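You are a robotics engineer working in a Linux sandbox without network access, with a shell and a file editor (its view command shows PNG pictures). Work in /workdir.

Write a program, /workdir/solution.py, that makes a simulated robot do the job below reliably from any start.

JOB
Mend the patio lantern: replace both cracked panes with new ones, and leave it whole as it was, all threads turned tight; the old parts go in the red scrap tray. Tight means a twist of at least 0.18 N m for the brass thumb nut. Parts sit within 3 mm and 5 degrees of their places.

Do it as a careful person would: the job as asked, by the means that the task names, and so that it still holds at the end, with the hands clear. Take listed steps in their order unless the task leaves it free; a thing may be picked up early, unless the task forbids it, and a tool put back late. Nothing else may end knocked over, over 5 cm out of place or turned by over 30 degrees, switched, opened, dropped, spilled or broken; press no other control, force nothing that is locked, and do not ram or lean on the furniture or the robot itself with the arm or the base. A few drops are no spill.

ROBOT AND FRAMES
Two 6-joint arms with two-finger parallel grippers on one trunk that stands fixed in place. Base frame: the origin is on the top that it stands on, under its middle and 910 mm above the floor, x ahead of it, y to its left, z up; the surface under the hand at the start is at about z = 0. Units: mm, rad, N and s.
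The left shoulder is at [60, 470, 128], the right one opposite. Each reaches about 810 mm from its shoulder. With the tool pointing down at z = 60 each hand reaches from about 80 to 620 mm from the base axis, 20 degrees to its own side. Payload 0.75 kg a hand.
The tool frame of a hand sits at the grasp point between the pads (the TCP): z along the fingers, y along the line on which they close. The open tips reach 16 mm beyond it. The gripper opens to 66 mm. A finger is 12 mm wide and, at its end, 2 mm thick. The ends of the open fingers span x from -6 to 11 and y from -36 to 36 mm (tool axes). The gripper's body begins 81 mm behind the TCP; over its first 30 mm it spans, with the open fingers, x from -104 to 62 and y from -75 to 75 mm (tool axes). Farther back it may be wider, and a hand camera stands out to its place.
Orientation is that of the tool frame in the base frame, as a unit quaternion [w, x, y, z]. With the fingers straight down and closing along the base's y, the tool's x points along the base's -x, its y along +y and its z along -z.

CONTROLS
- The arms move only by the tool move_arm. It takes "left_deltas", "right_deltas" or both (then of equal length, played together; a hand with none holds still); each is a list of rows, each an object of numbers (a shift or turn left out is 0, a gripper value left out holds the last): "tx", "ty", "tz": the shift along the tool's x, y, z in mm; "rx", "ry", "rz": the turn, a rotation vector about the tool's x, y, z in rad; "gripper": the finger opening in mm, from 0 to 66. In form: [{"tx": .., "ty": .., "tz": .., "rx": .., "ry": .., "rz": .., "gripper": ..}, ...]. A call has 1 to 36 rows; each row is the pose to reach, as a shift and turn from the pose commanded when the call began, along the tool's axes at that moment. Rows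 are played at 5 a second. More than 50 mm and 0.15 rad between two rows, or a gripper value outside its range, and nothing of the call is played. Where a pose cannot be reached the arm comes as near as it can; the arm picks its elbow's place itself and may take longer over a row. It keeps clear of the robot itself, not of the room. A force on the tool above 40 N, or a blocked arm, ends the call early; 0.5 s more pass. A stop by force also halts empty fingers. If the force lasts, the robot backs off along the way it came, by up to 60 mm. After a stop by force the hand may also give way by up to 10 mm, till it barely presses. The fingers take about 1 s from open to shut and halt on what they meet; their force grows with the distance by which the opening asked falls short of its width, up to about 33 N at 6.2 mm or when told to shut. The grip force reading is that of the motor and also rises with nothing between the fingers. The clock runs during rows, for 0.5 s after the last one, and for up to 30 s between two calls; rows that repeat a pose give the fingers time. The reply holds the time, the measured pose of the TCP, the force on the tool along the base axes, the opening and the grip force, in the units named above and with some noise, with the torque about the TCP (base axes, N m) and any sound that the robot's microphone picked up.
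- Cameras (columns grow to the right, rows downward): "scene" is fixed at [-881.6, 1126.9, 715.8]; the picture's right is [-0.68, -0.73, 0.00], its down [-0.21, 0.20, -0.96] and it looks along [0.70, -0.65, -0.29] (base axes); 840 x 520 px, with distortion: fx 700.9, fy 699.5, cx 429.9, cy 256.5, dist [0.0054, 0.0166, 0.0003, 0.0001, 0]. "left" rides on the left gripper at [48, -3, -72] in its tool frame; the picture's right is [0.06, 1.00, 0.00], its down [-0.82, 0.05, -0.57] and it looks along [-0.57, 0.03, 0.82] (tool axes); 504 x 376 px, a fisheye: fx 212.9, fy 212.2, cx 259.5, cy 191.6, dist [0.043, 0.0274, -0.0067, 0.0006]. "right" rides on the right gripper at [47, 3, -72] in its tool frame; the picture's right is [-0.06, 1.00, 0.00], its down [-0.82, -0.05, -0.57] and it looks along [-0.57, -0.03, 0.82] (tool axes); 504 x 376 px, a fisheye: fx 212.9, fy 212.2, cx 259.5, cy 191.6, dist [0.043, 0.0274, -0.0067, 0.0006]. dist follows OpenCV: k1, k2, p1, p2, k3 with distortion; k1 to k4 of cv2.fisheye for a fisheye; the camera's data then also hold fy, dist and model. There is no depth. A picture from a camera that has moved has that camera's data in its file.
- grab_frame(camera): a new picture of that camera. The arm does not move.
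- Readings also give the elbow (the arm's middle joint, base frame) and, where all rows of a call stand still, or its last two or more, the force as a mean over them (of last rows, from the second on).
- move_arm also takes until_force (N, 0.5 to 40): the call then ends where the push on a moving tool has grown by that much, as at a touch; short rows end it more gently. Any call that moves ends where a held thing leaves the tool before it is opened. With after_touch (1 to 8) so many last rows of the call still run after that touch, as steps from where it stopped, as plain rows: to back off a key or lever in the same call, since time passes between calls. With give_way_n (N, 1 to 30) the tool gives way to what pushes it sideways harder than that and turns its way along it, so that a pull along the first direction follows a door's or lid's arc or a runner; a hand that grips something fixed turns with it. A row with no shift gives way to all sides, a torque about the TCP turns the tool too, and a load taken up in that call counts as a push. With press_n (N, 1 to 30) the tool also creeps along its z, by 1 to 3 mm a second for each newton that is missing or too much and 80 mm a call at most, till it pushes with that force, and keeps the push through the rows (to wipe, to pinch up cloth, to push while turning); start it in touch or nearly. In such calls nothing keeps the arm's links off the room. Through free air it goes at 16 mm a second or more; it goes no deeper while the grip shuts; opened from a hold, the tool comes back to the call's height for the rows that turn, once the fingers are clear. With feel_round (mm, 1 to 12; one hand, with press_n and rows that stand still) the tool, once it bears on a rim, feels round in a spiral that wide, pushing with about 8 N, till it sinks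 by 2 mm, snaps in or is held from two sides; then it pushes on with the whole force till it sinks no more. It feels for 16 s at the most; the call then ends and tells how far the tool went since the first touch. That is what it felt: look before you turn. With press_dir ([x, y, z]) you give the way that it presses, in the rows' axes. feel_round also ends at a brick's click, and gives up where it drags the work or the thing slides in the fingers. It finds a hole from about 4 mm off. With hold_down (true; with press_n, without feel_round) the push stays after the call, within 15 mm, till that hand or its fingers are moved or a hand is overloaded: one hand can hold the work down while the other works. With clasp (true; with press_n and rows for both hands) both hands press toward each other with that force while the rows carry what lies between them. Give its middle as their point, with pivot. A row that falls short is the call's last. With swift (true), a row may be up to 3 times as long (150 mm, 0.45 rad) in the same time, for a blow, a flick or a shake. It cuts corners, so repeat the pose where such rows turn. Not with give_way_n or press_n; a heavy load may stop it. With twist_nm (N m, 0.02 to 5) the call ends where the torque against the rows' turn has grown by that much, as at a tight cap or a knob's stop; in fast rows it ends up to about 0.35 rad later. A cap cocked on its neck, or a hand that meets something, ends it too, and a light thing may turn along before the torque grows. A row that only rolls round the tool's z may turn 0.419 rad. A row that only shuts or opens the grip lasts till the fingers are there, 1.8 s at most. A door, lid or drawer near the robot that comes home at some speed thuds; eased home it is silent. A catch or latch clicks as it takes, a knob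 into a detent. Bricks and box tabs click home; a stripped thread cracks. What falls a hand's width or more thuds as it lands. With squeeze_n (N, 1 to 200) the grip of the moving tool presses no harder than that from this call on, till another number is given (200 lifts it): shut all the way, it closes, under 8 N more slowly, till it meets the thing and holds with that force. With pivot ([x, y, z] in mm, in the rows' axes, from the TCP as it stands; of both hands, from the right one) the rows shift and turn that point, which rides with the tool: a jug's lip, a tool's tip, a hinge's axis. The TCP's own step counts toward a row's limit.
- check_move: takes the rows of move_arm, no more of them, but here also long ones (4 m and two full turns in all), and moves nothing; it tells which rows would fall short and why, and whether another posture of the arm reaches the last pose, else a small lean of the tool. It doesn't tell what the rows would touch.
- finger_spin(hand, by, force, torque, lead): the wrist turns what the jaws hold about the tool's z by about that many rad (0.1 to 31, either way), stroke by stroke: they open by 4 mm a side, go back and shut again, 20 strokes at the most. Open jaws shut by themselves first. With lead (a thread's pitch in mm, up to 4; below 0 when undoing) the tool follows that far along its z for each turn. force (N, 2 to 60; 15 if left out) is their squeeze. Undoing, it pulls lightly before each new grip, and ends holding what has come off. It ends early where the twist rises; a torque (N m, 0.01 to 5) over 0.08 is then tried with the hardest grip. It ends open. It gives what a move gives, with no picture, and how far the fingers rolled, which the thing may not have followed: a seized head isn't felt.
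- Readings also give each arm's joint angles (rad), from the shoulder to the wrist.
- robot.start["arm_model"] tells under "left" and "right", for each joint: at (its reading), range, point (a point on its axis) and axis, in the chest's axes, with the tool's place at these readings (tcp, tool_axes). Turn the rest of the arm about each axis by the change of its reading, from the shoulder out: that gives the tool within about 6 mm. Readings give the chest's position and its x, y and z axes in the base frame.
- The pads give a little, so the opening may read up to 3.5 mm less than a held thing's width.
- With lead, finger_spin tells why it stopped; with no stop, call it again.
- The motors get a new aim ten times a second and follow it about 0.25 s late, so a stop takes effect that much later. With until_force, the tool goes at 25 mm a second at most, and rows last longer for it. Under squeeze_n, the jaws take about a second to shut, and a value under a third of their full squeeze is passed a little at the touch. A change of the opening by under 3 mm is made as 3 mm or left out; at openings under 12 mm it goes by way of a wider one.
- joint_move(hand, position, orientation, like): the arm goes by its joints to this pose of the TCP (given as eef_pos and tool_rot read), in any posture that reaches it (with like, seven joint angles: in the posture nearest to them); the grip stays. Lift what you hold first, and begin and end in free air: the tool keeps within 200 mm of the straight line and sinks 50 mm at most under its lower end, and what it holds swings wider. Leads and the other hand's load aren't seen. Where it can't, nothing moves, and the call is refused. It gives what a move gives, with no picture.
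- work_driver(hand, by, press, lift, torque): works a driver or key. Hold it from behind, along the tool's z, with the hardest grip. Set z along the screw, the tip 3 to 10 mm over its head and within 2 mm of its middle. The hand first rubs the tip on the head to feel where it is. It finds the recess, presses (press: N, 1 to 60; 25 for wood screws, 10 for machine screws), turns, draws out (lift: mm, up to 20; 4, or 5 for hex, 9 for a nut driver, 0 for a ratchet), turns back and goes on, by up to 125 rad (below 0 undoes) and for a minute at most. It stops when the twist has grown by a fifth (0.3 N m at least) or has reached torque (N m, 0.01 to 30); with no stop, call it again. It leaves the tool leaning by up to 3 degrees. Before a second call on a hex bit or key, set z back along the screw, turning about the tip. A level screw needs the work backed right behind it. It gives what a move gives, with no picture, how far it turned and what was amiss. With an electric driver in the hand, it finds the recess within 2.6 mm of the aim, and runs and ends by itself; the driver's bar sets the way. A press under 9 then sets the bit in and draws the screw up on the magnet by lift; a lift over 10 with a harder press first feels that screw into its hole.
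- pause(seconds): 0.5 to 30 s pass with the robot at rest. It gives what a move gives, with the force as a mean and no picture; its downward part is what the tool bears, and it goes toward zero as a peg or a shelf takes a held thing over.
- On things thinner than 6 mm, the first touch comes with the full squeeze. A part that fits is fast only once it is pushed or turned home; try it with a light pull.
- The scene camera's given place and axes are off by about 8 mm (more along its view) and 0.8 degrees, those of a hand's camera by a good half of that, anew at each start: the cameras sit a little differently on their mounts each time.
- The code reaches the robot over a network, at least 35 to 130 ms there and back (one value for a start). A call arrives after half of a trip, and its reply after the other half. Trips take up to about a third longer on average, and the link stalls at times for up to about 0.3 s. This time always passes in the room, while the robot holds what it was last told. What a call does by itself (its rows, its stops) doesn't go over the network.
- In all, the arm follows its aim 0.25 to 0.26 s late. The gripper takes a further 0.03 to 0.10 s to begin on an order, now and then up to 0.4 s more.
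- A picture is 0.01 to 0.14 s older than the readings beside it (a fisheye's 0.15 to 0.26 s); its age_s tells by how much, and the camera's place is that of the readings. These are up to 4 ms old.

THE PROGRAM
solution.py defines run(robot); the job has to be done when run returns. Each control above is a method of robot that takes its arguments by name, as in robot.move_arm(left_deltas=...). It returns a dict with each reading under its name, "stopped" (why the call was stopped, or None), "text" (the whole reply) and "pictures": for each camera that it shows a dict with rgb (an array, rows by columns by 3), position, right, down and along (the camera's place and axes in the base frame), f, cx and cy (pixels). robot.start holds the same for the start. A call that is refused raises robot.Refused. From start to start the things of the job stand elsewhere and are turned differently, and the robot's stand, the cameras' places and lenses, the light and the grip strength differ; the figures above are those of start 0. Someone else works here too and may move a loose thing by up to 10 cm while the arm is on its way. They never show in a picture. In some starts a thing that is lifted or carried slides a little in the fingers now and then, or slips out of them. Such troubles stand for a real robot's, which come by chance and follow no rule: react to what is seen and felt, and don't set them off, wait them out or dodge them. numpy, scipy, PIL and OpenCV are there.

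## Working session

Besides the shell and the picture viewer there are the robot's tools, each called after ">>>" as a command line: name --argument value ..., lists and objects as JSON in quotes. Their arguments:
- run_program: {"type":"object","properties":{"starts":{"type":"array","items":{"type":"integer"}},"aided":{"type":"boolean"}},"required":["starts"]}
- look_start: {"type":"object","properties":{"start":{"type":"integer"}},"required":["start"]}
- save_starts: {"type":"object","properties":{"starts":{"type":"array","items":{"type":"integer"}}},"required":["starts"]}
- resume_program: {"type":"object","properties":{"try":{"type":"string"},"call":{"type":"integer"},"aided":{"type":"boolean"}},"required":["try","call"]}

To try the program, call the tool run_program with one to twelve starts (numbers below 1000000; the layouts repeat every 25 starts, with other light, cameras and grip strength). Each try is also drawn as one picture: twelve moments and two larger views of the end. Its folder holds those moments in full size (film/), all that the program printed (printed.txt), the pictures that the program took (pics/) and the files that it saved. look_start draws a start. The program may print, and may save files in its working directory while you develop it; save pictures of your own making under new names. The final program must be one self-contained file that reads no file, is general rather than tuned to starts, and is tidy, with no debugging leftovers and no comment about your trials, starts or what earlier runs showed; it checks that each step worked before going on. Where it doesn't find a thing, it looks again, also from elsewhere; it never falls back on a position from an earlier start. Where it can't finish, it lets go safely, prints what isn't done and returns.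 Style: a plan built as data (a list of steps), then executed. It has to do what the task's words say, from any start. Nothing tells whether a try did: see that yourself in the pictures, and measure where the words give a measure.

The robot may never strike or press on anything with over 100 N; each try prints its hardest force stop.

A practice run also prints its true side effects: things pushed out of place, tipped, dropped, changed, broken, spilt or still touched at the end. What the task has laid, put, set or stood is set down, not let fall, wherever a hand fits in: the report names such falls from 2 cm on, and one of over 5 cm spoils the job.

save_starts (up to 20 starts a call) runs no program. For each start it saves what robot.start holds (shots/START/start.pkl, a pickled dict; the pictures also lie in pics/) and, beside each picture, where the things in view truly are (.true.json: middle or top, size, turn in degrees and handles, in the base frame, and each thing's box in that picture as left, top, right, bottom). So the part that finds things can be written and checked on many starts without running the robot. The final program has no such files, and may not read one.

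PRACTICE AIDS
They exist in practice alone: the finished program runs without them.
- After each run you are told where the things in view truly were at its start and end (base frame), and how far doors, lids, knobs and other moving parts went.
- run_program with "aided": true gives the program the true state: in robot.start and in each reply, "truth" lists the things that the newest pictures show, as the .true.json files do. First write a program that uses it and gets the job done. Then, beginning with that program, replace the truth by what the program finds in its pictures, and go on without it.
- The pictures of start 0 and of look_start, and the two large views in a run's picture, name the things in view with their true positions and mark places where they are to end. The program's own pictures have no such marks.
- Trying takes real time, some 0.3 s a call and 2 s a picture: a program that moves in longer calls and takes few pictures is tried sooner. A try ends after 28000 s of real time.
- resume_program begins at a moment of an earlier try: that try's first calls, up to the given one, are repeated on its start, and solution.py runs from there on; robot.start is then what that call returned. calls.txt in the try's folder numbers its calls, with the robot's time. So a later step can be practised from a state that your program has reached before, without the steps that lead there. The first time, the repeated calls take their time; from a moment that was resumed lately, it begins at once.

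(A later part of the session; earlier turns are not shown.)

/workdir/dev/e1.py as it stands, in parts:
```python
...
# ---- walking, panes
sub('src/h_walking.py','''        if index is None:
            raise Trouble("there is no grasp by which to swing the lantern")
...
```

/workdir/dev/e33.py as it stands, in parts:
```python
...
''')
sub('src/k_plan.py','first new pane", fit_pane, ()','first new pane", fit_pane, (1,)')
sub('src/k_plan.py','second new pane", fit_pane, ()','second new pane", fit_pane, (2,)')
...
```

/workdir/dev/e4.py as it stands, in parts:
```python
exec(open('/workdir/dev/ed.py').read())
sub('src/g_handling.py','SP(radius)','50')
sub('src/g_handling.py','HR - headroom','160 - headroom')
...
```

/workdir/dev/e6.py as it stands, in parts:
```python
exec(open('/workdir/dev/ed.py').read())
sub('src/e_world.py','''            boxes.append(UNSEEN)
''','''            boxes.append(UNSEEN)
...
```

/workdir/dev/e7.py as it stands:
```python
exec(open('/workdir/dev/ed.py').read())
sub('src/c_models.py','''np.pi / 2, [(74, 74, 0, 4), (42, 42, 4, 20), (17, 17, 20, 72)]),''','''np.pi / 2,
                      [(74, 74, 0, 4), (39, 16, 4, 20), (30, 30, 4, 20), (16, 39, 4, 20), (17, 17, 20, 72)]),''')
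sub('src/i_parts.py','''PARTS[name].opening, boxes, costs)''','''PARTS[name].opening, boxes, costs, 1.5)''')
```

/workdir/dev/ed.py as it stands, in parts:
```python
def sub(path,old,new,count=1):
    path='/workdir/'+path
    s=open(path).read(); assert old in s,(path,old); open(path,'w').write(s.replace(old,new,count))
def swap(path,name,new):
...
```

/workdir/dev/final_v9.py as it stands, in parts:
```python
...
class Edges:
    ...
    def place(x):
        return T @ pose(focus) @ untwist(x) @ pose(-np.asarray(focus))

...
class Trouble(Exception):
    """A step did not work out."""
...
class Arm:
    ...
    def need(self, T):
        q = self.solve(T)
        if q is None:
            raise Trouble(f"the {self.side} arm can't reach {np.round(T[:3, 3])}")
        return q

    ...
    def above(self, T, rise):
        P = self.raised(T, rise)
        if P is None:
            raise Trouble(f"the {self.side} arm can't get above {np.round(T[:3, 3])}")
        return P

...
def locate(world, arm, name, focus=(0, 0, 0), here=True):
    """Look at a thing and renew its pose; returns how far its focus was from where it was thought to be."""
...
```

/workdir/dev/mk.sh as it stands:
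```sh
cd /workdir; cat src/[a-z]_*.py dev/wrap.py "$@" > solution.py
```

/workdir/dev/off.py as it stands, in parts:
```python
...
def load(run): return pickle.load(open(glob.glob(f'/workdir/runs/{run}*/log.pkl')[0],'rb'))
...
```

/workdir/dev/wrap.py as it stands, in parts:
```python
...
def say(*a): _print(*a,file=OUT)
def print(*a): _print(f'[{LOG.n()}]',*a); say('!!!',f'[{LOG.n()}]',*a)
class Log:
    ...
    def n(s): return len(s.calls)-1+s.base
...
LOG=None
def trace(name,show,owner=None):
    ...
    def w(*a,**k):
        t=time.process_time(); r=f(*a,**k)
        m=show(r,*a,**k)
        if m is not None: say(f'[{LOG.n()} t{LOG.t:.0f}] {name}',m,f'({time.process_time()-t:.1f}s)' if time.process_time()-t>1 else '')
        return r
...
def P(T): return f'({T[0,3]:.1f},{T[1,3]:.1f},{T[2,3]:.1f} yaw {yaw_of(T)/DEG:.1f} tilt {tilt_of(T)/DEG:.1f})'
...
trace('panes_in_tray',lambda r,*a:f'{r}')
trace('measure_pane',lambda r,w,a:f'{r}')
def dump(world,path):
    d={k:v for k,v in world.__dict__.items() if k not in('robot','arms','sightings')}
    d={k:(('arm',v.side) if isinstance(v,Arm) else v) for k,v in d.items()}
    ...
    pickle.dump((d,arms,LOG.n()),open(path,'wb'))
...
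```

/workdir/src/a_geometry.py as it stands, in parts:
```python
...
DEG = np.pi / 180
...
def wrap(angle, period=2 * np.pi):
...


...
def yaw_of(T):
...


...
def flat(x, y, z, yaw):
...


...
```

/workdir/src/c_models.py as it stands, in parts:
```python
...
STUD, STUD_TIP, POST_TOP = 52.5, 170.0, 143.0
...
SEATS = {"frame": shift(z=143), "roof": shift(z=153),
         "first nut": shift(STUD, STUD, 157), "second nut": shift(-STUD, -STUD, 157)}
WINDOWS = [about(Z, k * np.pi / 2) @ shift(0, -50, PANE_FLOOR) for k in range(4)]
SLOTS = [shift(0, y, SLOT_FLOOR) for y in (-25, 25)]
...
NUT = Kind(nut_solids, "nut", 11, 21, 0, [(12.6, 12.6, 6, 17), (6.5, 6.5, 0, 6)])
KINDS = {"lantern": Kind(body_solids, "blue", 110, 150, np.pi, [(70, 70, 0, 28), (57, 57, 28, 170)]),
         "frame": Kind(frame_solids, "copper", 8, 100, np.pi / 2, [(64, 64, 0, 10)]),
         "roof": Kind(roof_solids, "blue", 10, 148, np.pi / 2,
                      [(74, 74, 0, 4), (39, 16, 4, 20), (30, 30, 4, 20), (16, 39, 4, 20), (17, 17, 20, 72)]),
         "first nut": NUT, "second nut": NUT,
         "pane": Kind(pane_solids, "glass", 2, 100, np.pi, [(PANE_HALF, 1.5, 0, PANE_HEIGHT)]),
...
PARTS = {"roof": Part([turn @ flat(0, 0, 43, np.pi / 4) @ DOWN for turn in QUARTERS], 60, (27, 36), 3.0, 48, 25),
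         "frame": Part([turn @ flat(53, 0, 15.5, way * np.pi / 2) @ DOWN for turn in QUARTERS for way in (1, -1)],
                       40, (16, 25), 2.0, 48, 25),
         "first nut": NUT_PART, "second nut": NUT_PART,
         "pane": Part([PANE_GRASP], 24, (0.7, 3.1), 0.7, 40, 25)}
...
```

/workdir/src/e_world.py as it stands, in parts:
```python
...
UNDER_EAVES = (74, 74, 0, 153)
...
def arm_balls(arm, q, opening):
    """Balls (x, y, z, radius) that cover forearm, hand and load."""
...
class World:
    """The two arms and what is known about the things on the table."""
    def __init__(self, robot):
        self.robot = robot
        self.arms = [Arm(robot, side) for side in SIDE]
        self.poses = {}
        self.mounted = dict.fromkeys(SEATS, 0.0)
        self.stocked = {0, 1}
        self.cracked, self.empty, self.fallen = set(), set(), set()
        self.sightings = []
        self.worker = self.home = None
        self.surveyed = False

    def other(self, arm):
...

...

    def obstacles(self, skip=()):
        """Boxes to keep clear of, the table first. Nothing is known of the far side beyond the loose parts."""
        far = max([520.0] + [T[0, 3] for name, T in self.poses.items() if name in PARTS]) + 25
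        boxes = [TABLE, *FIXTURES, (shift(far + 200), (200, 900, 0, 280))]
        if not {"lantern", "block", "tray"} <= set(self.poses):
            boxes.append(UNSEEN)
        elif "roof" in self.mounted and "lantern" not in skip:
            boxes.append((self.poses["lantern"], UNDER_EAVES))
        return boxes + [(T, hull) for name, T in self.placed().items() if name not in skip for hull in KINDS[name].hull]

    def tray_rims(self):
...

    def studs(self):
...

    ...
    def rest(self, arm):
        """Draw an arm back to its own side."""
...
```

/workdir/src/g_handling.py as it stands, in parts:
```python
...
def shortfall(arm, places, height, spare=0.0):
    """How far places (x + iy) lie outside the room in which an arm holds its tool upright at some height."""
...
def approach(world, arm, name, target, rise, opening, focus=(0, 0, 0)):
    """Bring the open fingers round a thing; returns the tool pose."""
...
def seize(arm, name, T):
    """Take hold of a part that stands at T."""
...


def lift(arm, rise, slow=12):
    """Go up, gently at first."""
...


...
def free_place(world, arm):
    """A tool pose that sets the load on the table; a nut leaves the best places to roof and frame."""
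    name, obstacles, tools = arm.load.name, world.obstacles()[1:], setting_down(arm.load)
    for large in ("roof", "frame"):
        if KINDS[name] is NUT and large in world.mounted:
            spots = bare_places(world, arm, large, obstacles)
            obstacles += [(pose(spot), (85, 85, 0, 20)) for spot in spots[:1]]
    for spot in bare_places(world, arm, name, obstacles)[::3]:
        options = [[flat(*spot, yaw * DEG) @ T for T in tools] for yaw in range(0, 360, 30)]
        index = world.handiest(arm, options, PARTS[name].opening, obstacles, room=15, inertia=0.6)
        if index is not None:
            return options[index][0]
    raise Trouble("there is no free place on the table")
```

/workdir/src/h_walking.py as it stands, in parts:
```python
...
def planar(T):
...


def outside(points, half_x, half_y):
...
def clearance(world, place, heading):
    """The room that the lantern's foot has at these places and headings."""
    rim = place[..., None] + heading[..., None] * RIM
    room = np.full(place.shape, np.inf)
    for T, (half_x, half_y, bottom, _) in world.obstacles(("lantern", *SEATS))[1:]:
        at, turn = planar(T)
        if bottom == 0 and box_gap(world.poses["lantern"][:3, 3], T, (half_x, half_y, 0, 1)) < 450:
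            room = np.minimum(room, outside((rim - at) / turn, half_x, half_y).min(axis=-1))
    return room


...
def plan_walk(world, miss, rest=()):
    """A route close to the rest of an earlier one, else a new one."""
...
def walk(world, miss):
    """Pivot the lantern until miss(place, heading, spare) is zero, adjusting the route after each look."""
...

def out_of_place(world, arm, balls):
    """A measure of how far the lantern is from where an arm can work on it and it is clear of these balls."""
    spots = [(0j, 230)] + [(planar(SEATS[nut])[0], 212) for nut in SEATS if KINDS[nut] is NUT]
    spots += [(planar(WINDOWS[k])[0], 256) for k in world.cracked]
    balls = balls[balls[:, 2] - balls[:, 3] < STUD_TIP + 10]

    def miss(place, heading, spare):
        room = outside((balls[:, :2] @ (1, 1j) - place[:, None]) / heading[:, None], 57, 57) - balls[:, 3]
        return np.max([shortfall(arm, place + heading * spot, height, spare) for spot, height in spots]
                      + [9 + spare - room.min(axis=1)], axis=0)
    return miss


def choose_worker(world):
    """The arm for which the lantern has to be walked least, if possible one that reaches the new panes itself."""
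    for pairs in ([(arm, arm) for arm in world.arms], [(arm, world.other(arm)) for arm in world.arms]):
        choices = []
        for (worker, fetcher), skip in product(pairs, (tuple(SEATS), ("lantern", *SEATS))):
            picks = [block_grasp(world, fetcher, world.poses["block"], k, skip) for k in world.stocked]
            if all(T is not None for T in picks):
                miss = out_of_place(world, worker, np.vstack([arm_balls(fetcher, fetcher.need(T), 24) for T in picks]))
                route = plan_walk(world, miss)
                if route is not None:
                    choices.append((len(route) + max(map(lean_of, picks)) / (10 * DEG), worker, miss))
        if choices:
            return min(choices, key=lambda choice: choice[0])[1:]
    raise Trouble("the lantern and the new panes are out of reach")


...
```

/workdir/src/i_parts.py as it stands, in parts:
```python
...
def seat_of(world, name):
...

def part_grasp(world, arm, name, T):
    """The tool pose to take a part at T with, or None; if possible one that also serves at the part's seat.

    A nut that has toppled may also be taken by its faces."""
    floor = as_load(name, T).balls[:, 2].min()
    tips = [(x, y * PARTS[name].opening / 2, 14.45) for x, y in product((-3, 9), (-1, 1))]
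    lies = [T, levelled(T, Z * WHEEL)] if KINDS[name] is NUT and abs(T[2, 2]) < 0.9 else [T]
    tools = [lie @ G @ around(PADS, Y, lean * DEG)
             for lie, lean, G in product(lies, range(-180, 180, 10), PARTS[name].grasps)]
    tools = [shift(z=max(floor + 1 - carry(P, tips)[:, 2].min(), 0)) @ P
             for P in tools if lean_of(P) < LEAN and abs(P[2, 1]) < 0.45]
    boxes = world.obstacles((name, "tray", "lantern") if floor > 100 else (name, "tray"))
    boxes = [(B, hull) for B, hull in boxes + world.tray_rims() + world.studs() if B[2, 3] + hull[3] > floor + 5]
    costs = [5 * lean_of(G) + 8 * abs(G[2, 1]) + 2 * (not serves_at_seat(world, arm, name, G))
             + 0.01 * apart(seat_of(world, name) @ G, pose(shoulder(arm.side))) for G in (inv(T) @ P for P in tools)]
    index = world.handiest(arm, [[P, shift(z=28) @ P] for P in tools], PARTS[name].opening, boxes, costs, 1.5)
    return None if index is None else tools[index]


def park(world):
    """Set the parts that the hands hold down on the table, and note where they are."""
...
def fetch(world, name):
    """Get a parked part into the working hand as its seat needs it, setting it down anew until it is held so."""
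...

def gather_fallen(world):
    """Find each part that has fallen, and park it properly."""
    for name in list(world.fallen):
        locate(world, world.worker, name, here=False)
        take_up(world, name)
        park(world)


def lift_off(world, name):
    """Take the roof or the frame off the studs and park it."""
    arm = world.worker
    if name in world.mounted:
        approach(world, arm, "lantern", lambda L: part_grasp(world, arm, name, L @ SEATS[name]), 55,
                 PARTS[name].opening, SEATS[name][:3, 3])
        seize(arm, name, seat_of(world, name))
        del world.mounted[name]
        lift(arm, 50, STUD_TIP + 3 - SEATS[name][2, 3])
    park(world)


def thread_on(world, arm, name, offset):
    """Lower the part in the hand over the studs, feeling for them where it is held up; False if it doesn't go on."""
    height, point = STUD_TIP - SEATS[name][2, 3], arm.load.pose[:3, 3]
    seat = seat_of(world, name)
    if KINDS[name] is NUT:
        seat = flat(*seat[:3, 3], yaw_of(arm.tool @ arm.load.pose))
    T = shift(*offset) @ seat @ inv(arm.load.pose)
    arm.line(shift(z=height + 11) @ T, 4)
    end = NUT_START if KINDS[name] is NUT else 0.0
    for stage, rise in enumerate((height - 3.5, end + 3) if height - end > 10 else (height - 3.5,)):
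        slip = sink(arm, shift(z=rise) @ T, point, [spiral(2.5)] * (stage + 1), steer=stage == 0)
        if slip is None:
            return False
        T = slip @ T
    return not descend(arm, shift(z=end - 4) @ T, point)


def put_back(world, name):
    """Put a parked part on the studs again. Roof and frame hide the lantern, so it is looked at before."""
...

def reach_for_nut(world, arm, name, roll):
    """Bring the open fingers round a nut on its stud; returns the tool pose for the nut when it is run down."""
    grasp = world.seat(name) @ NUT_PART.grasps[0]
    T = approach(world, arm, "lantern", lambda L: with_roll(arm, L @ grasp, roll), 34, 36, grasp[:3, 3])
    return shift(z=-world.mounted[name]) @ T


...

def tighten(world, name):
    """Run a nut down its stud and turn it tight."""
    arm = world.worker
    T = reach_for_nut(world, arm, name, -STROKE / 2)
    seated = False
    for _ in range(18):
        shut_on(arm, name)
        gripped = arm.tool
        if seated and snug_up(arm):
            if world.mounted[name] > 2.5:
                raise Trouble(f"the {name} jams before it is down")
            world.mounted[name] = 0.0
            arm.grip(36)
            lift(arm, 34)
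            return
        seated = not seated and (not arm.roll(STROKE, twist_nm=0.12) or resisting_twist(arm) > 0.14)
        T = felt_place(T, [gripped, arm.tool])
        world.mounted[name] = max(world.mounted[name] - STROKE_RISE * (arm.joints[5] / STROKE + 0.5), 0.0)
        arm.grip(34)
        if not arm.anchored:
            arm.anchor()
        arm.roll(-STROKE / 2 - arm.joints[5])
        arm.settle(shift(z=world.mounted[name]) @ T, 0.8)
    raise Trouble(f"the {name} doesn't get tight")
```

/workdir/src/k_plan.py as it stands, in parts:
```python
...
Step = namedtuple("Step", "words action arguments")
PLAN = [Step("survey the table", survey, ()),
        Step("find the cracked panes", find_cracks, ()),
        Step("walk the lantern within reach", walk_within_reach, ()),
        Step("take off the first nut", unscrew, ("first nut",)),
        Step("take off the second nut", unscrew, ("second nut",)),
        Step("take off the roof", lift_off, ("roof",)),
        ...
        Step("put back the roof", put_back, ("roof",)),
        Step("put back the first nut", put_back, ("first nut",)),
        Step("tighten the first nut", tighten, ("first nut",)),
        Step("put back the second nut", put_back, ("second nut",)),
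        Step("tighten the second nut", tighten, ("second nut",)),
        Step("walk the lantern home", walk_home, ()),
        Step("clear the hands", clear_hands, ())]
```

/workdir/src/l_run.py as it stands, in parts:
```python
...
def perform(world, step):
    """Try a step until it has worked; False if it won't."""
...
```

```bash
cd /workdir && python - <<'E'
import sys; sys.path.insert(0,'dev')
from ed import sub,swap
sub('src/c_models.py','WINDOWS = [about','NUTS = ("first nut", "second nut")\nWINDOWS = [about')
sub('src/e_world.py','self.worker = self.home = None','self.worker = self.home = self.vacated = None')
sub('src/e_world.py','''    def obstacles(self, skip=()):''','''    def hull(self, name):
        return KINDS[name].hull[:1] if name == "block" and not self.stocked else KINDS[name].hull

    def obstacles(self, skip=()):''')
sub('src/e_world.py','for hull in KINDS[name].hull]','for hull in self.hull(name)]')
sub('src/g_handling.py','''    for large in ("roof", "frame"):
        if KINDS[name] is NUT and large in world.mounted:''','''    obstacles += [] if world.vacated is None else [(world.vacated, UNDER_EAVES)]
    for large in ("roof", "frame"):
        if KINDS[name] is NUT and large in world.mounted:''')
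sub('src/h_walking.py','world.obstacles(("lantern", *SEATS))[1:]','world.obstacles(("lantern", *world.mounted))[1:]')
swap('src/h_walking.py','out_of_place','''
def crowding(arm, tools, opening, half, top):
    """A measure of how far the lantern, as a box of this size, is from being clear of a hand at these poses."""
    balls = np.vstack([arm_balls(arm, arm.need(T), opening) for T in tools])
    balls = balls[balls[:, 2] - balls[:, 3] < top + 10]

    def miss(place, heading, spare):
        room = outside((balls[:, :2] @ (1, 1j) - place[:, None]) / heading[:, None], half, half) - balls[:, 3]
        return np.maximum(9 + spare - room.min(axis=1), 0)
    return miss


def out_of_place(world, arm, crowded):
    """A measure of how far the lantern is from where an arm can work on it and it crowds no hand."""
    spots = [(0j, 230)] + [(planar(SEATS[nut])[0], 212) for nut in NUTS]
    spots += [(planar(WINDOWS[k])[0], 256) for k in world.cracked]

    def miss(place, heading, spare):
        return np.max([shortfall(arm, place + heading * spot, height, spare) for spot, height in spots]
                      + [crowded(place, heading, spare)], axis=0)
    return miss
''')
sub('src/h_walking.py','out_of_place(world, worker, np.vstack([arm_balls(fetcher, fetcher.need(T), 24) for T in picks]))','out_of_place(world, worker, crowding(fetcher, picks, 24, 57, STUD_TIP))')
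sub('src/i_parts.py','def part_grasp(world, arm, name, T):','def part_grasp(world, arm, name, T, skip=()):')
sub('src/i_parts.py','''    boxes = world.obstacles((name, "tray", "lantern") if floor > 100 else (name, "tray"))
    boxes = [(B, hull) for B, hull in boxes + world.tray_rims() + world.studs() if B[2, 3] + hull[3] > floor + 5]
''','''    boxes = world.obstacles((name, "tray", "lantern") if floor > 100 else (name, "tray", *skip)) + world.tray_rims()
    boxes = [(B, hull) for B, hull in boxes + world.studs() * (floor > 100) if B[2, 3] + hull[3] > floor + 5]
''')
swap('src/i_parts.py','take_up','''
def taker(world, name):
    """The hand that gets at a loose part, if possible the working one; None if neither does."""
    for arm in (world.worker, world.other(world.worker)):
        world.rest(world.other(arm))
        if part_grasp(world, arm, name, world.poses[name]) is not None:
            return arm
    return None


def take_up(world, name):
    """Take a loose part from where it lies."""
    arm, part = taker(world, name), PARTS[name]
    if arm is None:
        raise Trouble(f"no hand can get at the {name}")
    approach(world, arm, name, lambda T: part_grasp(world, arm, name, T), 62, part.opening,
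             Z * (-20 if KINDS[name] is NUT else 0))
    seize(arm, name, world.poses[name])
    del world.poses[name]
    world.fallen.discard(name)
    lift(arm, part.rise, part.rise / 2)
''')
swap('src/i_parts.py','gather_fallen','''
def gather_fallen(world):
    """Find each part that has fallen, and park it properly. A nut below that no hand gets at is left for later."""
    for name in list(world.fallen):
        locate(world, world.worker, name, here=False)
        if name in NUTS and world.poses[name][2, 3] < 100 and taker(world, name) is None:
            world.fallen.remove(name)
        else:
            take_up(world, name)
            park(world)


def room_for(world, arm, name):
    """The measure by which the closed lantern keeps a hand from a loose part; None if other things do so too."""
    T = part_grasp(world, arm, name, world.poses[name], ("lantern", *world.mounted))
    return None if T is None else crowding(arm, (T, arm.above(T, 62)), PARTS[name].opening, 74, 225)


def retrieve(world, name):
    """If the lantern keeps the hands from a nut: walk it aside, park the nut properly, and walk it back."""
    if taker(world, name) is None:
        misses = filter(None, (room_for(world, arm, name) for arm in (world.worker, world.other(world.worker))))
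        miss = next((miss for miss in misses if plan_walk(world, miss)), None)
        if miss is None:
            raise Trouble(f"no room can be made round the {name}")
        world.vacated = world.poses["lantern"] if world.vacated is None else world.vacated
        walk(world, miss)
    if world.vacated is not None:
        fetch(world, name)
        park(world)
        miss = room_for(world, world.worker, name)
        if miss is None:
            raise Trouble(f"the {name} is not parked within reach")
        walk(world, out_of_place(world, world.worker, miss))
        world.vacated = None
''')
sub('src/i_parts.py','''def reach_for_nut(''','''def put_back_nut(world, count):
    """Put on one more nut. One that no hand gets at comes last, when the other holds the lantern together."""
    park(world)
    loose = [name for name in NUTS if name not in world.mounted]
    if len(loose) > len(NUTS) - count:
        if len(loose) == 1:
            retrieve(world, loose[0])
        put_back(world, next((name for name in loose if taker(world, name)), loose[0]))


def reach_for_nut(''')
sub('src/i_parts.py','''def tighten(world, name):
    """Run a nut down its stud and turn it tight."""
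    arm = world.worker
''','''def tighten(world):
    """Run the nut that was put on last down its stud and turn it tight."""
    arm, name = world.worker, list(world.mounted)[-1]
''')
sub('src/k_plan.py','''        Step("put back the first nut", put_back, ("first nut",)),
        Step("tighten the first nut", tighten, ("first nut",)),
        Step("put back the second nut", put_back, ("second nut",)),
        Step("tighten the second nut", tighten, ("second nut",)),
''','''        Step("put back one nut", put_back_nut, (1,)),
        Step("tighten that nut", tighten, ()),
        Step("put back the other nut", put_back_nut, (2,)),
        Step("tighten the other nut", tighten, ()),
''')
E
diff <(cat src/[a-z]_*.py) dev/final_v9.py | head -20; grep -n "studs()" src/*.py; awk 'length>120{print FILENAME": "FNR}' src/*.py; sed -n '/^def fit_pane/,$p' src/j_panes.py
```

```text
462d461
< NUTS = ("first nut", "second nut")
849c848
<         self.worker = self.home = self.vacated = None
---
>         self.worker = self.home = None
889,891d887
<     def hull(self, name):
<         return KINDS[name].hull[:1] if name == "block" and not self.stocked else KINDS[name].hull
< 
900c896
<         return boxes + [(T, hull) for name, T in self.placed().items() if name not in skip for hull in self.hull(name)]
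---
>         return boxes + [(T, hull) for name, T in self.placed().items() if name not in skip for hull in KINDS[name].hull]
1490d1485
<     obstacles += [] if world.vacated is None else [(world.vacated, UNDER_EAVES)]
1526c1521
<     for T, (half_x, half_y, bottom, _) in world.obstacles(("lantern", *world.mounted))[1:]:
---
>     for T, (half_x, half_y, bottom, _) in world.obstacles(("lantern", *SEATS))[1:]:
src/i_parts.py:32:    boxes = [(B, hull) for B, hull in boxes + world.studs() * (floor > 100) if B[2, 3] + hull[3] > floor + 5]
def fit_pane(world, count):
    """Put a new pane into an empty window, so that so many are fitted."""
    def target(L):
        return corner_first(window_seat(world, arm, L, window), 151, 45.3) @ inv(arm.load.pose)

    if len(world.empty) <= 2 - count:
        return
    arm, helper, window = world.worker, world.other(world.worker), min(world.empty)
    if not arm.load and not helper.load:
        fetch_pane(world)
    if not arm.load:
        hand_over(world, helper)
    for attempt, offset in enumerate((0, 0.9, -0.9, 0, 1.8, -1.8)):
        square_up(world, arm, attempt == 3)
        for rise in (36, 6):
            T = hover(world, arm, "lantern", target, rise, None, carry(WINDOWS[window], Z * 115))
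        seat = min((world.poses["lantern"] @ WINDOWS[window] @ way for way in BOTH_WAYS),
                   key=lambda seat: -seat[:3, 0] @ T[:3, 0])
        if slide_in(arm, seat @ shift(y=offset)):
            world.empty.remove(window)
            let_go(arm, 55)
            return
        arm.line(corner_first(seat, 153, 45.3, 0) @ inv(arm.load.pose), 6)
    raise Trouble("a new pane doesn't go into its grooves")
```

```bash
cd /workdir && python - <<'E'
import sys; sys.path.insert(0,'dev')
from ed import sub,swap
sub('src/i_parts.py','''    boxes = world.obstacles((name, "tray", "lantern") if floor > 100 else (name, "tray", *skip)) + world.tray_rims()
    boxes = [(B, hull) for B, hull in boxes + world.studs() * (floor > 100) if B[2, 3] + hull[3] > floor + 5]
''','''    if floor > 100:
        boxes = world.obstacles((name, "tray", "lantern")) + world.studs()
    else:
        boxes = world.obstacles((name, "tray", *skip)) + world.tray_rims()
    boxes = [(B, hull) for B, hull in boxes if B[2, 3] + hull[3] > floor + 5]
''')
sub('dev/wrap.py',"trace('measure_pane'","trace('taker',lambda r,w,n:f'{n} {r and r.side} {P(w.poses[n])}')\ntrace('measure_pane'")
E
bash dev/mk.sh dev/full.py; python -c "import solution" ; rm -f out.txt
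```

```text
(no output)
```

>>> run_program --starts '[132]' --aided true

```text
start 132: the program ran to its end; ended at 1600 s after 861 calls; force stops 0; side effects: none; picture: runs/051_start132/film.png
truly, at the start (base frame, mm): patio lantern middle [76.0, 163.0, 85.0], turned -59.0 degrees; lantern pane middle [231.0, 350.0, 65.0], turned -71.0 degrees; lantern pane middle [282.0, 367.0, 65.0], turned -71.0 degrees; lantern pane middle [118.0, 189.0, 85.0], turned -59.0 degrees; lantern pane middle [49.0, 206.0, 85.0], turned 31.0 degrees; lantern frame middle [76.0, 163.0, 148.0], turned -59.0 degrees; lantern roof middle [76.0, 163.0, 189.0], turned -59.0 degrees; brass thumb nut middle [3.0, 180.0, 165.0], turned -59.0 degrees; brass thumb nut middle [148.0, 146.0, 165.0], turned -59.0 degrees; cracked pane middle [33.0, 137.0, 85.0], turned -59.0 degrees; cracked pane middle [102.0, 120.0, 85.0], turned 31.0 degrees; scrap tray top [223.0, -149.0, 4.0], turned -90.0 degrees; pane block middle [257.0, 359.0, 17.0], turned -71.0 degrees; leaflet middle [710.0, 182.0, 133.0], turned -91.0 degrees
truly, at the end (base frame, mm): patio lantern middle [94.0, 161.0, 85.0], turned -51.0 degrees; lantern pane middle [126.0, 122.0, 85.0], turned -141.0 degrees; lantern pane middle [63.0, 200.0, 85.0], turned 39.0 degrees; lantern frame middle [94.0, 161.0, 148.0], turned -51.0 degrees; lantern roof middle [95.0, 161.0, 189.0], turned -51.0 degrees; brass thumb nut middle [21.0, 169.0, 165.0], turned -124.0 degrees; brass thumb nut middle [168.0, 153.0, 165.0], turned -63.0 degrees; cracked pane middle [232.0, -166.0, 6.0], turned -20.0 degrees; cracked pane middle [229.0, -173.0, 9.0], turned 145.0 degrees; scrap tray top [223.0, -148.0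, 4.0], turned -90.0 degrees; pane block middle [255.0, 359.0, 17.0], turned -71.0 degrees
```

```bash
cd /workdir && cat runs/051_start132/printed.txt; grep "STEP\|!!!\|taker\|plan_walk\|pivot \|resisting" runs/051_start132/out.txt | grep -v "resisting_twist 0.[01]\|resisting_twist -" | cut -c1-170 | head -70
```

```text
=== STEP 0 call 0 t 0: survey the table
=== STEP 1 call 70 t 179: find the cracked panes
=== STEP 2 call 70 t 179: walk the lantern within reach
[71 t215] plan_walk [(1, -1, 36), (-1, -1, 24), (-1, -1, 36)] 
[71 t215] plan_walk [(1, -1, 36), (-1, -1, 24), (-1, -1, 36)] 
[71 t215] plan_walk [(1, -1, 36), (-1, -1, 24), (-1, -1, 36)] 
[88 t251] pivot [ 68. -68.   0.] 36 -> (133.0,171.1,0.6 yaw 156.0 tilt 0.0) (1.6s)
[88 t251] plan_walk [(-1, -1, 18), (-1, -1, 41)] 
[103 t280] pivot [-68. -68.   0.] 18 -> (149.9,149.0,0.6 yaw 174.4 tilt 0.0) (1.8s)
[103 t280] plan_walk [(-1, -1, 41)] 
[121 t312] pivot [-68. -68.   0.] 41 -> (204.9,122.6,0.5 yaw -144.0 tilt 0.0) (1.6s)
[121 t312] plan_walk [] 
=== STEP 3 call 121 t 312: take off the first nut
=== STEP 4 call 175 t 424: take off the second nut
=== STEP 5 call 229 t 539: take off the roof
=== STEP 6 call 258 t 593: take off the frame
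=== STEP 7 call 285 t 637: scrap the first cracked pane
=== STEP 8 call 322 t 703: scrap the second cracked pane
=== STEP 9 call 359 t 765: fit the first new pane
=== STEP 10 call 476 t 935: fit the second new pane
=== STEP 11 call 538 t 1020: put back the frame
[541 t1023] taker frame left (380.0,541.1,1.0 yaw -60.0 tilt 0.0) 
=== STEP 12 call 585 t 1088: put back the roof
[588 t1093] taker roof left (399.8,210.0,1.0 yaw -89.9 tilt 0.0) 
=== STEP 13 call 623 t 1146: put back one nut
[623 t1146] taker first nut left (420.0,71.2,0.0 yaw 0.0 tilt 0.0) 
[623 t1146] taker first nut left (420.0,71.2,0.0 yaw 0.0 tilt 0.0) 
=== STEP 14 call 651 t 1191: tighten that nut
[701 t1294] resisting_twist 0.26 q5 -2.63 
[702 t1296] resisting_twist 0.20 q5 -2.59 
[703 t1296] resisting_twist 0.28 q5 -2.52 
[704 t1297] resisting_twist 0.40 q5 -2.47 
=== STEP 15 call 706 t 1301: put back the other nut
[706 t1301] taker second nut left (278.9,680.3,0.0 yaw 0.0 tilt 0.0) 
[706 t1301] taker second nut left (278.9,680.3,0.0 yaw 0.0 tilt 0.0) 
[706 t1301] taker second nut left (278.9,680.3,0.0 yaw 0.0 tilt 0.0) 
=== STEP 16 call 734 t 1351: tighten the other nut
[779 t1439] resisting_twist 0.37 q5 -2.61 
[780 t1440] resisting_twist 0.45 q5 -2.57 
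=== STEP 17 call 782 t 1444: walk the lantern home
[782 t1444] plan_walk [(-1, 1, -12), (-1, -1, -36), (1, -1, -12), (1, -1, -36)] (1.9s)
[798 t1479] pivot [-68.  68.  -0.] -12 -> (208.8,139.2,0.5 yaw -156.7 tilt 0.0) (1.7s)
[798 t1479] plan_walk [(-1, -1, -36), (1, -1, -9), (1, -1, -41)] 
[815 t1509] pivot [-68. -68.  -0.] -36 -> (171.3,179.6,0.7 yaw 167.3 tilt 0.0) (1.4s)
[815 t1509] plan_walk [(1, -1, -15), (1, -1, -35)] 
[829 t1536] pivot [ 68. -68.  -0.] -15 -> (149.4,173.0,0.7 yaw 152.3 tilt 0.0) (1.4s)
[829 t1536] plan_walk [(1, -1, -35)] 
[846 t1567] pivot [ 68. -68.  -0.] -35 -> (97.3,178.5,0.7 yaw 116.9 tilt 0.0) (1.4s)
[846 t1567] plan_walk [(-1, -1, 12), (1, -1, -12)] 
[860 t1592] pivot [-68. -68.   0.] 12 -> (96.9,160.6,0.8 yaw 128.6 tilt 0.0) (1.3s)
[860 t1592] plan_walk [] 
=== STEP 18 call 860 t 1592: clear the hands
```

```bash
cd /workdir && cat > dev/x7.py <<'E'
def main(robot):
    w=World(robot)
    for s in PLAN[:3]: say('===',s.words,perform(w,s))
    tr=[t for r in [c[2] for c in LOG.calls] for t in r.get('truth',[]) if t['name'].endswith('nut') and t.get('centre',[0,0,0])[2]>100][-1]
    miss=max(NUTS,key=lambda n:np.linalg.norm(seat_of(w,n)[:3,3]-tr['centre']))
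    say('missing',miss,tr['centre'],P(w.poses['lantern']),w.worker.side)
    del w.mounted[miss]; w.poses[miss]=flat(60,100,0,0); w.fallen.add(miss)
    y=yaw_of(w.poses['lantern']); 
    w.home=flat(76,163,0,y+wrap(-59*DEG-y+95*DEG,np.pi)-95*DEG)
    say('home',P(w.home))
    gather_fallen(w)
    for i,step in list(enumerate(PLAN))[3:]:
        dump(w,f'step{i}.pkl'); say(f'=== STEP {i} call {LOG.n()} t {LOG.t:.0f}: {step.words}')
        if not perform(w,step): print('GAVE UP at',i); return w
E
bash dev/mk.sh dev/x7.py
```

```text
(no output)
```

>>> resume_program --try "050_start132" --call 197 --aided true

```text
start 132: the program ran to its end; ended at 2027 s after 813 calls; force stops 0; side effects: none; picture: runs/052_start132/film.png
truly, at the start (base frame, mm): patio lantern middle [76.0, 163.0, 85.0], turned -59.0 degrees; lantern pane middle [231.0, 350.0, 65.0], turned -71.0 degrees; lantern pane middle [282.0, 367.0, 65.0], turned -71.0 degrees; lantern pane middle [118.0, 189.0, 85.0], turned -59.0 degrees; lantern pane middle [49.0, 206.0, 85.0], turned 31.0 degrees; lantern frame middle [76.0, 163.0, 148.0], turned -59.0 degrees; lantern roof middle [76.0, 163.0, 189.0], turned -59.0 degrees; brass thumb nut middle [3.0, 180.0, 165.0], turned -59.0 degrees; brass thumb nut middle [148.0, 146.0, 165.0], turned -59.0 degrees; cracked pane middle [33.0, 137.0, 85.0], turned -59.0 degrees; cracked pane middle [102.0, 120.0, 85.0], turned 31.0 degrees; scrap tray top [223.0, -149.0, 4.0], turned -90.0 degrees; pane block middle [257.0, 359.0, 17.0], turned -71.0 degrees; leaflet middle [710.0, 182.0, 133.0], turned -91.0 degrees
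truly, at the end (base frame, mm): patio lantern middle [85.0, 181.0, 85.0], turned -60.0 degrees; lantern pane middle [41.0, 156.0, 85.0], turned -60.0 degrees; lantern pane middle [109.0, 138.0, 85.0], turned -150.0 degrees; lantern pane middle [128.0, 207.0, 85.0], turned -60.0 degrees; lantern pane middle [59.0, 224.0, 85.0], turned 30.0 degrees; lantern frame middle [84.0, 181.0, 148.0], turned -60.0 degrees; lantern roof middle [84.0, 180.0, 189.0], turned -60.0 degrees; brass thumb nut middle [13.0, 200.0, 165.0], turned 119.0 degrees; brass thumb nut middle [156.0, 162.0, 165.0], turned -15.0 degrees; cracked pane middle [230.0, -159.0, 6.0], turned -18.0 degrees; cracked pane middle [232.0, -175.0, 9.0], turned 151.0 degrees; scrap tray top [222.0, -151.0, 4.0], turned -90.0 degrees; pane block middle [272.0, 356.0, 17.0], turned -61.0 degrees
```

```bash
cd /workdir; cat runs/052_start132/printed.txt; grep "STEP\|!!!\|taker\|plan_walk\|pivot \|resisting\|missing\|home\|match_nut\|free_place\|approach.*nut\|seize.*nut" runs/052_start132/out.txt | grep -v "resisting_twist 0.[01]\|resisting_twist -" | cut -c1-190 | awk '/STEP 13/{f=1} f||/missing|home|taker first|match_nut|!!!/' | head -90
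```

```text
missing second nut [212.0, 198.0, 165.0] (204.7,123.1,0.0 yaw 36.4 tilt 0.0) left
home (76.0,163.0,0.0 yaw -59.0 tilt 0.0)
[81 t734] match_nut left d 352 s 0.90 (35.4,111.5,0.0 yaw 0.0 tilt 0.0) mid [ 35.37 111.45   8.5 ] <brass thumb nut [34.0, 111.0, 11.0] 94.0 47> <brass thumb nut [212.0, 198.0, 165.0] 37.0 0
[137 t850] match_nut left d 157 s 0.97 (280.0,681.1,0.0 yaw 0.0 tilt 0.0) mid [280.02 681.1    8.5 ] <brass thumb nut [34.0, 111.0, 11.0] 94.0 47> <brass thumb nut [274.0, 682.0, 9.0] 125.0 
=== STEP 13 call 468 t 1376: put back one nut
[468 t1376] taker first nut left (280.0,681.1,0.0 yaw 0.0 tilt 0.0) 
[468 t1376] taker first nut left (280.0,681.1,0.0 yaw 0.0 tilt 0.0) 
[472 t1388] match_nut left d 158 s 0.96 (281.5,681.5,0.0 yaw 0.0 tilt 0.0) mid [281.51 681.45   8.5 ] <brass thumb nut [34.0, 111.0, 11.0] 94.0 47> <brass thumb nut [274.0, 682.0, 9.0] 125.0
[474 t1393] approach left first nut at (281.5,681.5,18.5 yaw 45.0 tilt 0.0) err [ 0.16  0.89 -0.4  -0.04 -0.14 -0.16] q [ 0.77  0.08  2.24  0.01  0.84 -0.01] (1.4s)
[475 t1395] seize left first nut F [0.3 0.7 0.5] o 24.5 
=== STEP 14 call 500 t 1435: tighten that nut
[545 t1524] resisting_twist 0.49 q5 -2.70 
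[546 t1524] resisting_twist 0.44 q5 -2.66 
=== STEP 15 call 548 t 1528: put back the other nut
[549 t1536] taker second nut None (35.4,111.5,0.0 yaw 0.0 tilt 0.0) 
[549 t1536] plan_walk [(1, 1, 36), (1, 1, 36)] 
[549 t1536] plan_walk [(1, 1, 36), (1, 1, 36)] 
[567 t1570] pivot [68. 68.  0.] 36 -> (257.9,140.2,0.4 yaw 72.4 tilt 0.0) (1.4s)
[567 t1570] plan_walk [(1, 1, 36)] 
[585 t1602] pivot [68. 68.  0.] 36 -> (291.8,182.6,0.4 yaw 109.1 tilt 0.0) (1.4s)
[585 t1602] plan_walk [] 
[585 t1602] taker second nut left (35.4,111.5,0.0 yaw 0.0 tilt 0.0) 
[588 t1612] match_nut left d 161 s 0.95 (39.7,106.3,4.7 yaw 120.0 tilt 45.0) mid [ 36.66 111.47  10.68] <brass thumb nut [34.0, 111.0, 11.0] 94.0 47> <brass thumb nut [221.0, 216.0, 165.0] 1
[591 t1616] match_nut left d 160 s 0.96 (40.7,107.3,4.7 yaw 130.0 tilt 45.0) mid [ 36.88 111.94  10.68] <brass thumb nut [34.0, 111.0, 11.0] 94.0 47> <brass thumb nut [221.0, 216.0, 165.0] 1
[593 t1623] approach left second nut at (38.2,115.8,18.5 yaw 40.0 tilt 40.0) err [ 0.71 -0.08 -0.34 -0.1   0.14  0.03] q [-1.29  0.15  2.36 -1.18  0.7  -1.  ] (3.3s)
[594 t1624] seize left second nut F [-0.4  1.   0.3] o 23.9 
[595 t1626] free_place left second nut (368.1,760.0,4.7 yaw 180.0 tilt 45.0) lean 40 (2.3s)
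[616 t1665] match_nut left d 162 s 0.96 (369.2,761.3,4.7 yaw 180.0 tilt 45.0) mid [363.19 761.31  10.68] <brass thumb nut [356.0, 762.0, 11.0] 145.0 47> <brass thumb nut [221.0, 216.0, 165.0
[616 t1665] taker second nut left (369.2,761.3,4.7 yaw 180.0 tilt 45.0) 
[619 t1672] match_nut left d 160 s 0.95 (368.0,760.4,4.7 yaw 180.0 tilt 45.0) mid [362.02 760.35  10.68] <brass thumb nut [356.0, 762.0, 11.0] 145.0 47> <brass thumb nut [221.0, 216.0, 165.0
[620 t1676] approach left second nut at (356.4,760.4,18.5 yaw 180.0 tilt 40.0) err [-0.16  0.18 -0.14 -0.06 -0.32  0.32] q [ 1.05  0.27  2.16 -1.13  0.67 -1.16] 
[621 t1677] seize left second nut F [ 0.2 -1.3  0. ] o 23.2 
[622 t1680] free_place left second nut (380.0,430.0,0.0 yaw 60.0 tilt 0.0) lean 5 
[641 t1706] match_nut left d 155 s 0.96 (378.9,429.2,0.0 yaw 0.0 tilt 0.0) mid [378.88 429.22   8.5 ] <brass thumb nut [374.0, 431.0, 9.0] 37.0 0> <brass thumb nut [221.0, 216.0, 165.0] 154.
[641 t1706] plan_walk [] 
[641 t1706] taker second nut left (378.9,429.2,0.0 yaw 0.0 tilt 0.0) 
[641 t1706] taker second nut left (378.9,429.2,0.0 yaw 0.0 tilt 0.0) 
[644 t1713] match_nut left d 157 s 0.97 (379.6,428.7,0.0 yaw 0.0 tilt 0.0) mid [379.56 428.7    8.5 ] <brass thumb nut [374.0, 431.0, 9.0] 37.0 0> <brass thumb nut [221.0, 216.0, 165.0] 154.
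[646 t1719] approach left second nut at (379.6,428.7,18.5 yaw 0.0 tilt 0.0) err [-0.14 -0.87 -0.33 -0.02 -0.2  -0.18] q [-0.13  0.12  2.18  0.01  0.86 -0.12] 
[647 t1720] seize left second nut F [1. 0. 0.] o 24.5 
=== STEP 16 call 669 t 1751: tighten the other nut
[718 t1850] resisting_twist 0.24 q5 -2.44 
[719 t1851] resisting_twist 0.22 q5 -2.40 
[720 t1852] resisting_twist 0.25 q5 -2.36 
[721 t1853] resisting_twist 0.28 q5 -2.32 
[722 t1854] resisting_twist 0.34 q5 -2.29 
=== STEP 17 call 724 t 1858: walk the lantern home
[724 t1858] plan_walk [(1, 1, -36), (1, -1, -24), (1, 1, -36), (-1, 1, -36), (-1, 1, -36)] (1.9s)
[743 t1898] pivot [68. 68. -0.] -36 -> (251.4,148.8,0.4 yaw 75.8 tilt 0.0) (1.6s)
[743 t1898] plan_walk [(1, -1, -24), (1, 1, -41), (-1, 1, -30), (-1, 1, -36)] 
[759 t1926] pivot [ 68. -68.  -0.] -24 -> (243.8,183.2,0.6 yaw 52.1 tilt 0.0) (1.4s)
[759 t1926] plan_walk [(1, 1, -41), (-1, 1, -30), (-1, 1, -39)] 
[777 t1959] pivot [68. 68. -0.] -41 -> (184.5,203.6,0.9 yaw 9.6 tilt 0.0) (1.5s)
[777 t1959] plan_walk [(-1, 1, -36), (-1, 1, -36)] 
[794 t1989] pivot [-68.  68.  -0.] -36 -> (137.5,176.5,1.1 yaw -26.6 tilt 0.0) (1.3s)
[794 t1989] plan_walk [(-1, 1, -33)] 
[812 t2020] pivot [-68.  68.  -0.] -33 -> (88.3,180.1,0.9 yaw -60.4 tilt 0.0) (1.3s)
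[812 t2020] plan_walk [] 
=== STEP 18 call 812 t 2020: clear the hands
```

View /workdir/runs/052_start132/film.png

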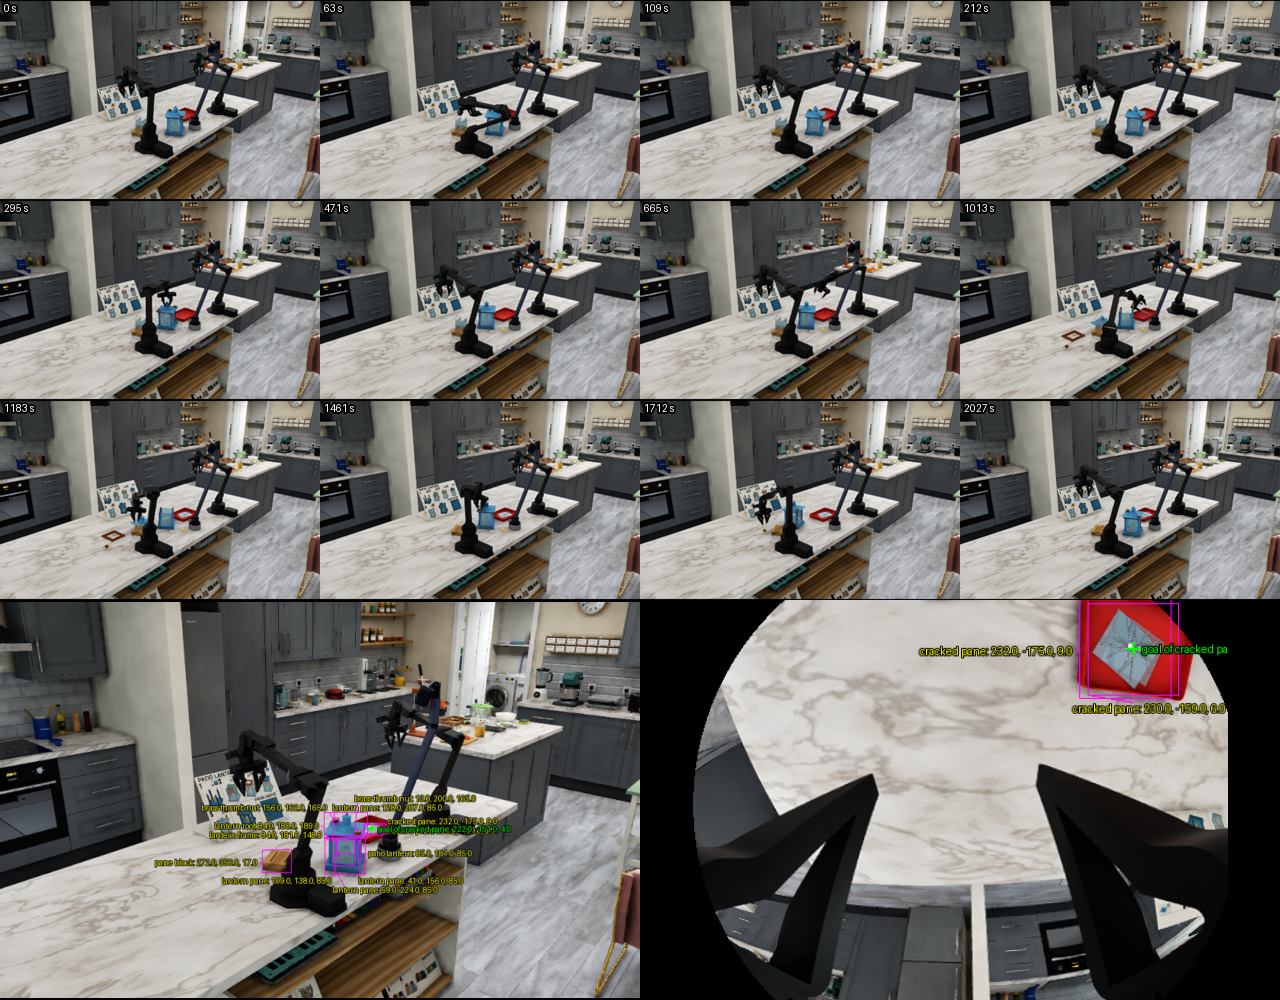

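```bash
cd /workdir && python - <<'E'
import pickle
C=pickle.load(open('runs/052_start132/log.pkl','rb'))
last=None
for i,(n,k,r) in enumerate(C):
    for t in r.get('truth',[]):
        if t['name'].endswith('block') and 'centre' in t:
            v=(tuple(t['centre']),t['yaw'])
            if v!=last: print(i,n,v,'prev seen',seen if last else None)
            last=v; seen=i
E
grep "STEP" runs/052_start132/out.txt | cut -c1-80 | sed -n 5,12p; grep "recognise.* block" runs/052_start132/out.txt | cut -c1-170
```

```text
0 start ((257.0, 359.0, 17.0), -71.0) prev seen None
276 move_arm ((258.0, 359.0, 17.0), -71.0) prev seen 275
277 move_arm ((273.0, 356.0, 17.0), -61.0) prev seen 276
338 move_arm ((272.0, 356.0, 17.0), -61.0) prev seen 337
=== STEP 7 call 192 t 950: scrap the first cracked pane
=== STEP 8 call 230 t 1018: scrap the second cracked pane
=== STEP 9 call 270 t 1082: fit the first new pane
=== STEP 10 call 329 t 1168: fit the second new pane
=== STEP 11 call 387 t 1248: put back the frame
=== STEP 12 call 432 t 1314: put back the roof
=== STEP 13 call 468 t 1376: put back one nut
=== STEP 14 call 500 t 1435: tighten that nut
[20 t526] recognise left block NONE<pane block [257.0, 359.0, 17.0] -71.0 0> (1.0s)
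[20 t526] recognise left block (261.1,364.6,3.0 yaw 108.0 tilt 1.3) q 1.00 n 42 <pane block [257.0, 359.0, 17.0] -71.0 0> 
[20 t526] recognise right block NONE<pane block [257.0, 359.0, 17.0] -71.0 0> 
[20 t526] recognise right block NONE<pane block [257.0, 359.0, 17.0] -71.0 0> 
[20 t526] recognise right block NONE<pane block [257.0, 359.0, 17.0] -71.0 0> 
[42 t606] recognise left block (259.9,358.5,0.7 yaw 108.1 tilt 0.3) q 1.00 n 92 <pane block [257.0, 359.0, 17.0] -71.0 0> 
[273 t1088] recognise left block (261.3,356.7,0.8 yaw 108.0 tilt 0.2) q 0.98 n 80 <pane block [257.0, 359.0, 17.0] -71.0 0> 
[332 t1177] recognise left block (277.4,353.9,0.5 yaw 118.1 tilt 0.0) q 0.96 n 68 <pane block [273.0, 356.0, 17.0] -61.0 0> 
[335 t1180] recognise left block (277.7,354.2,0.2 yaw 118.3 tilt 0.1) q 0.97 n 109 <pane block [273.0, 356.0, 17.0] -61.0 0> 
```

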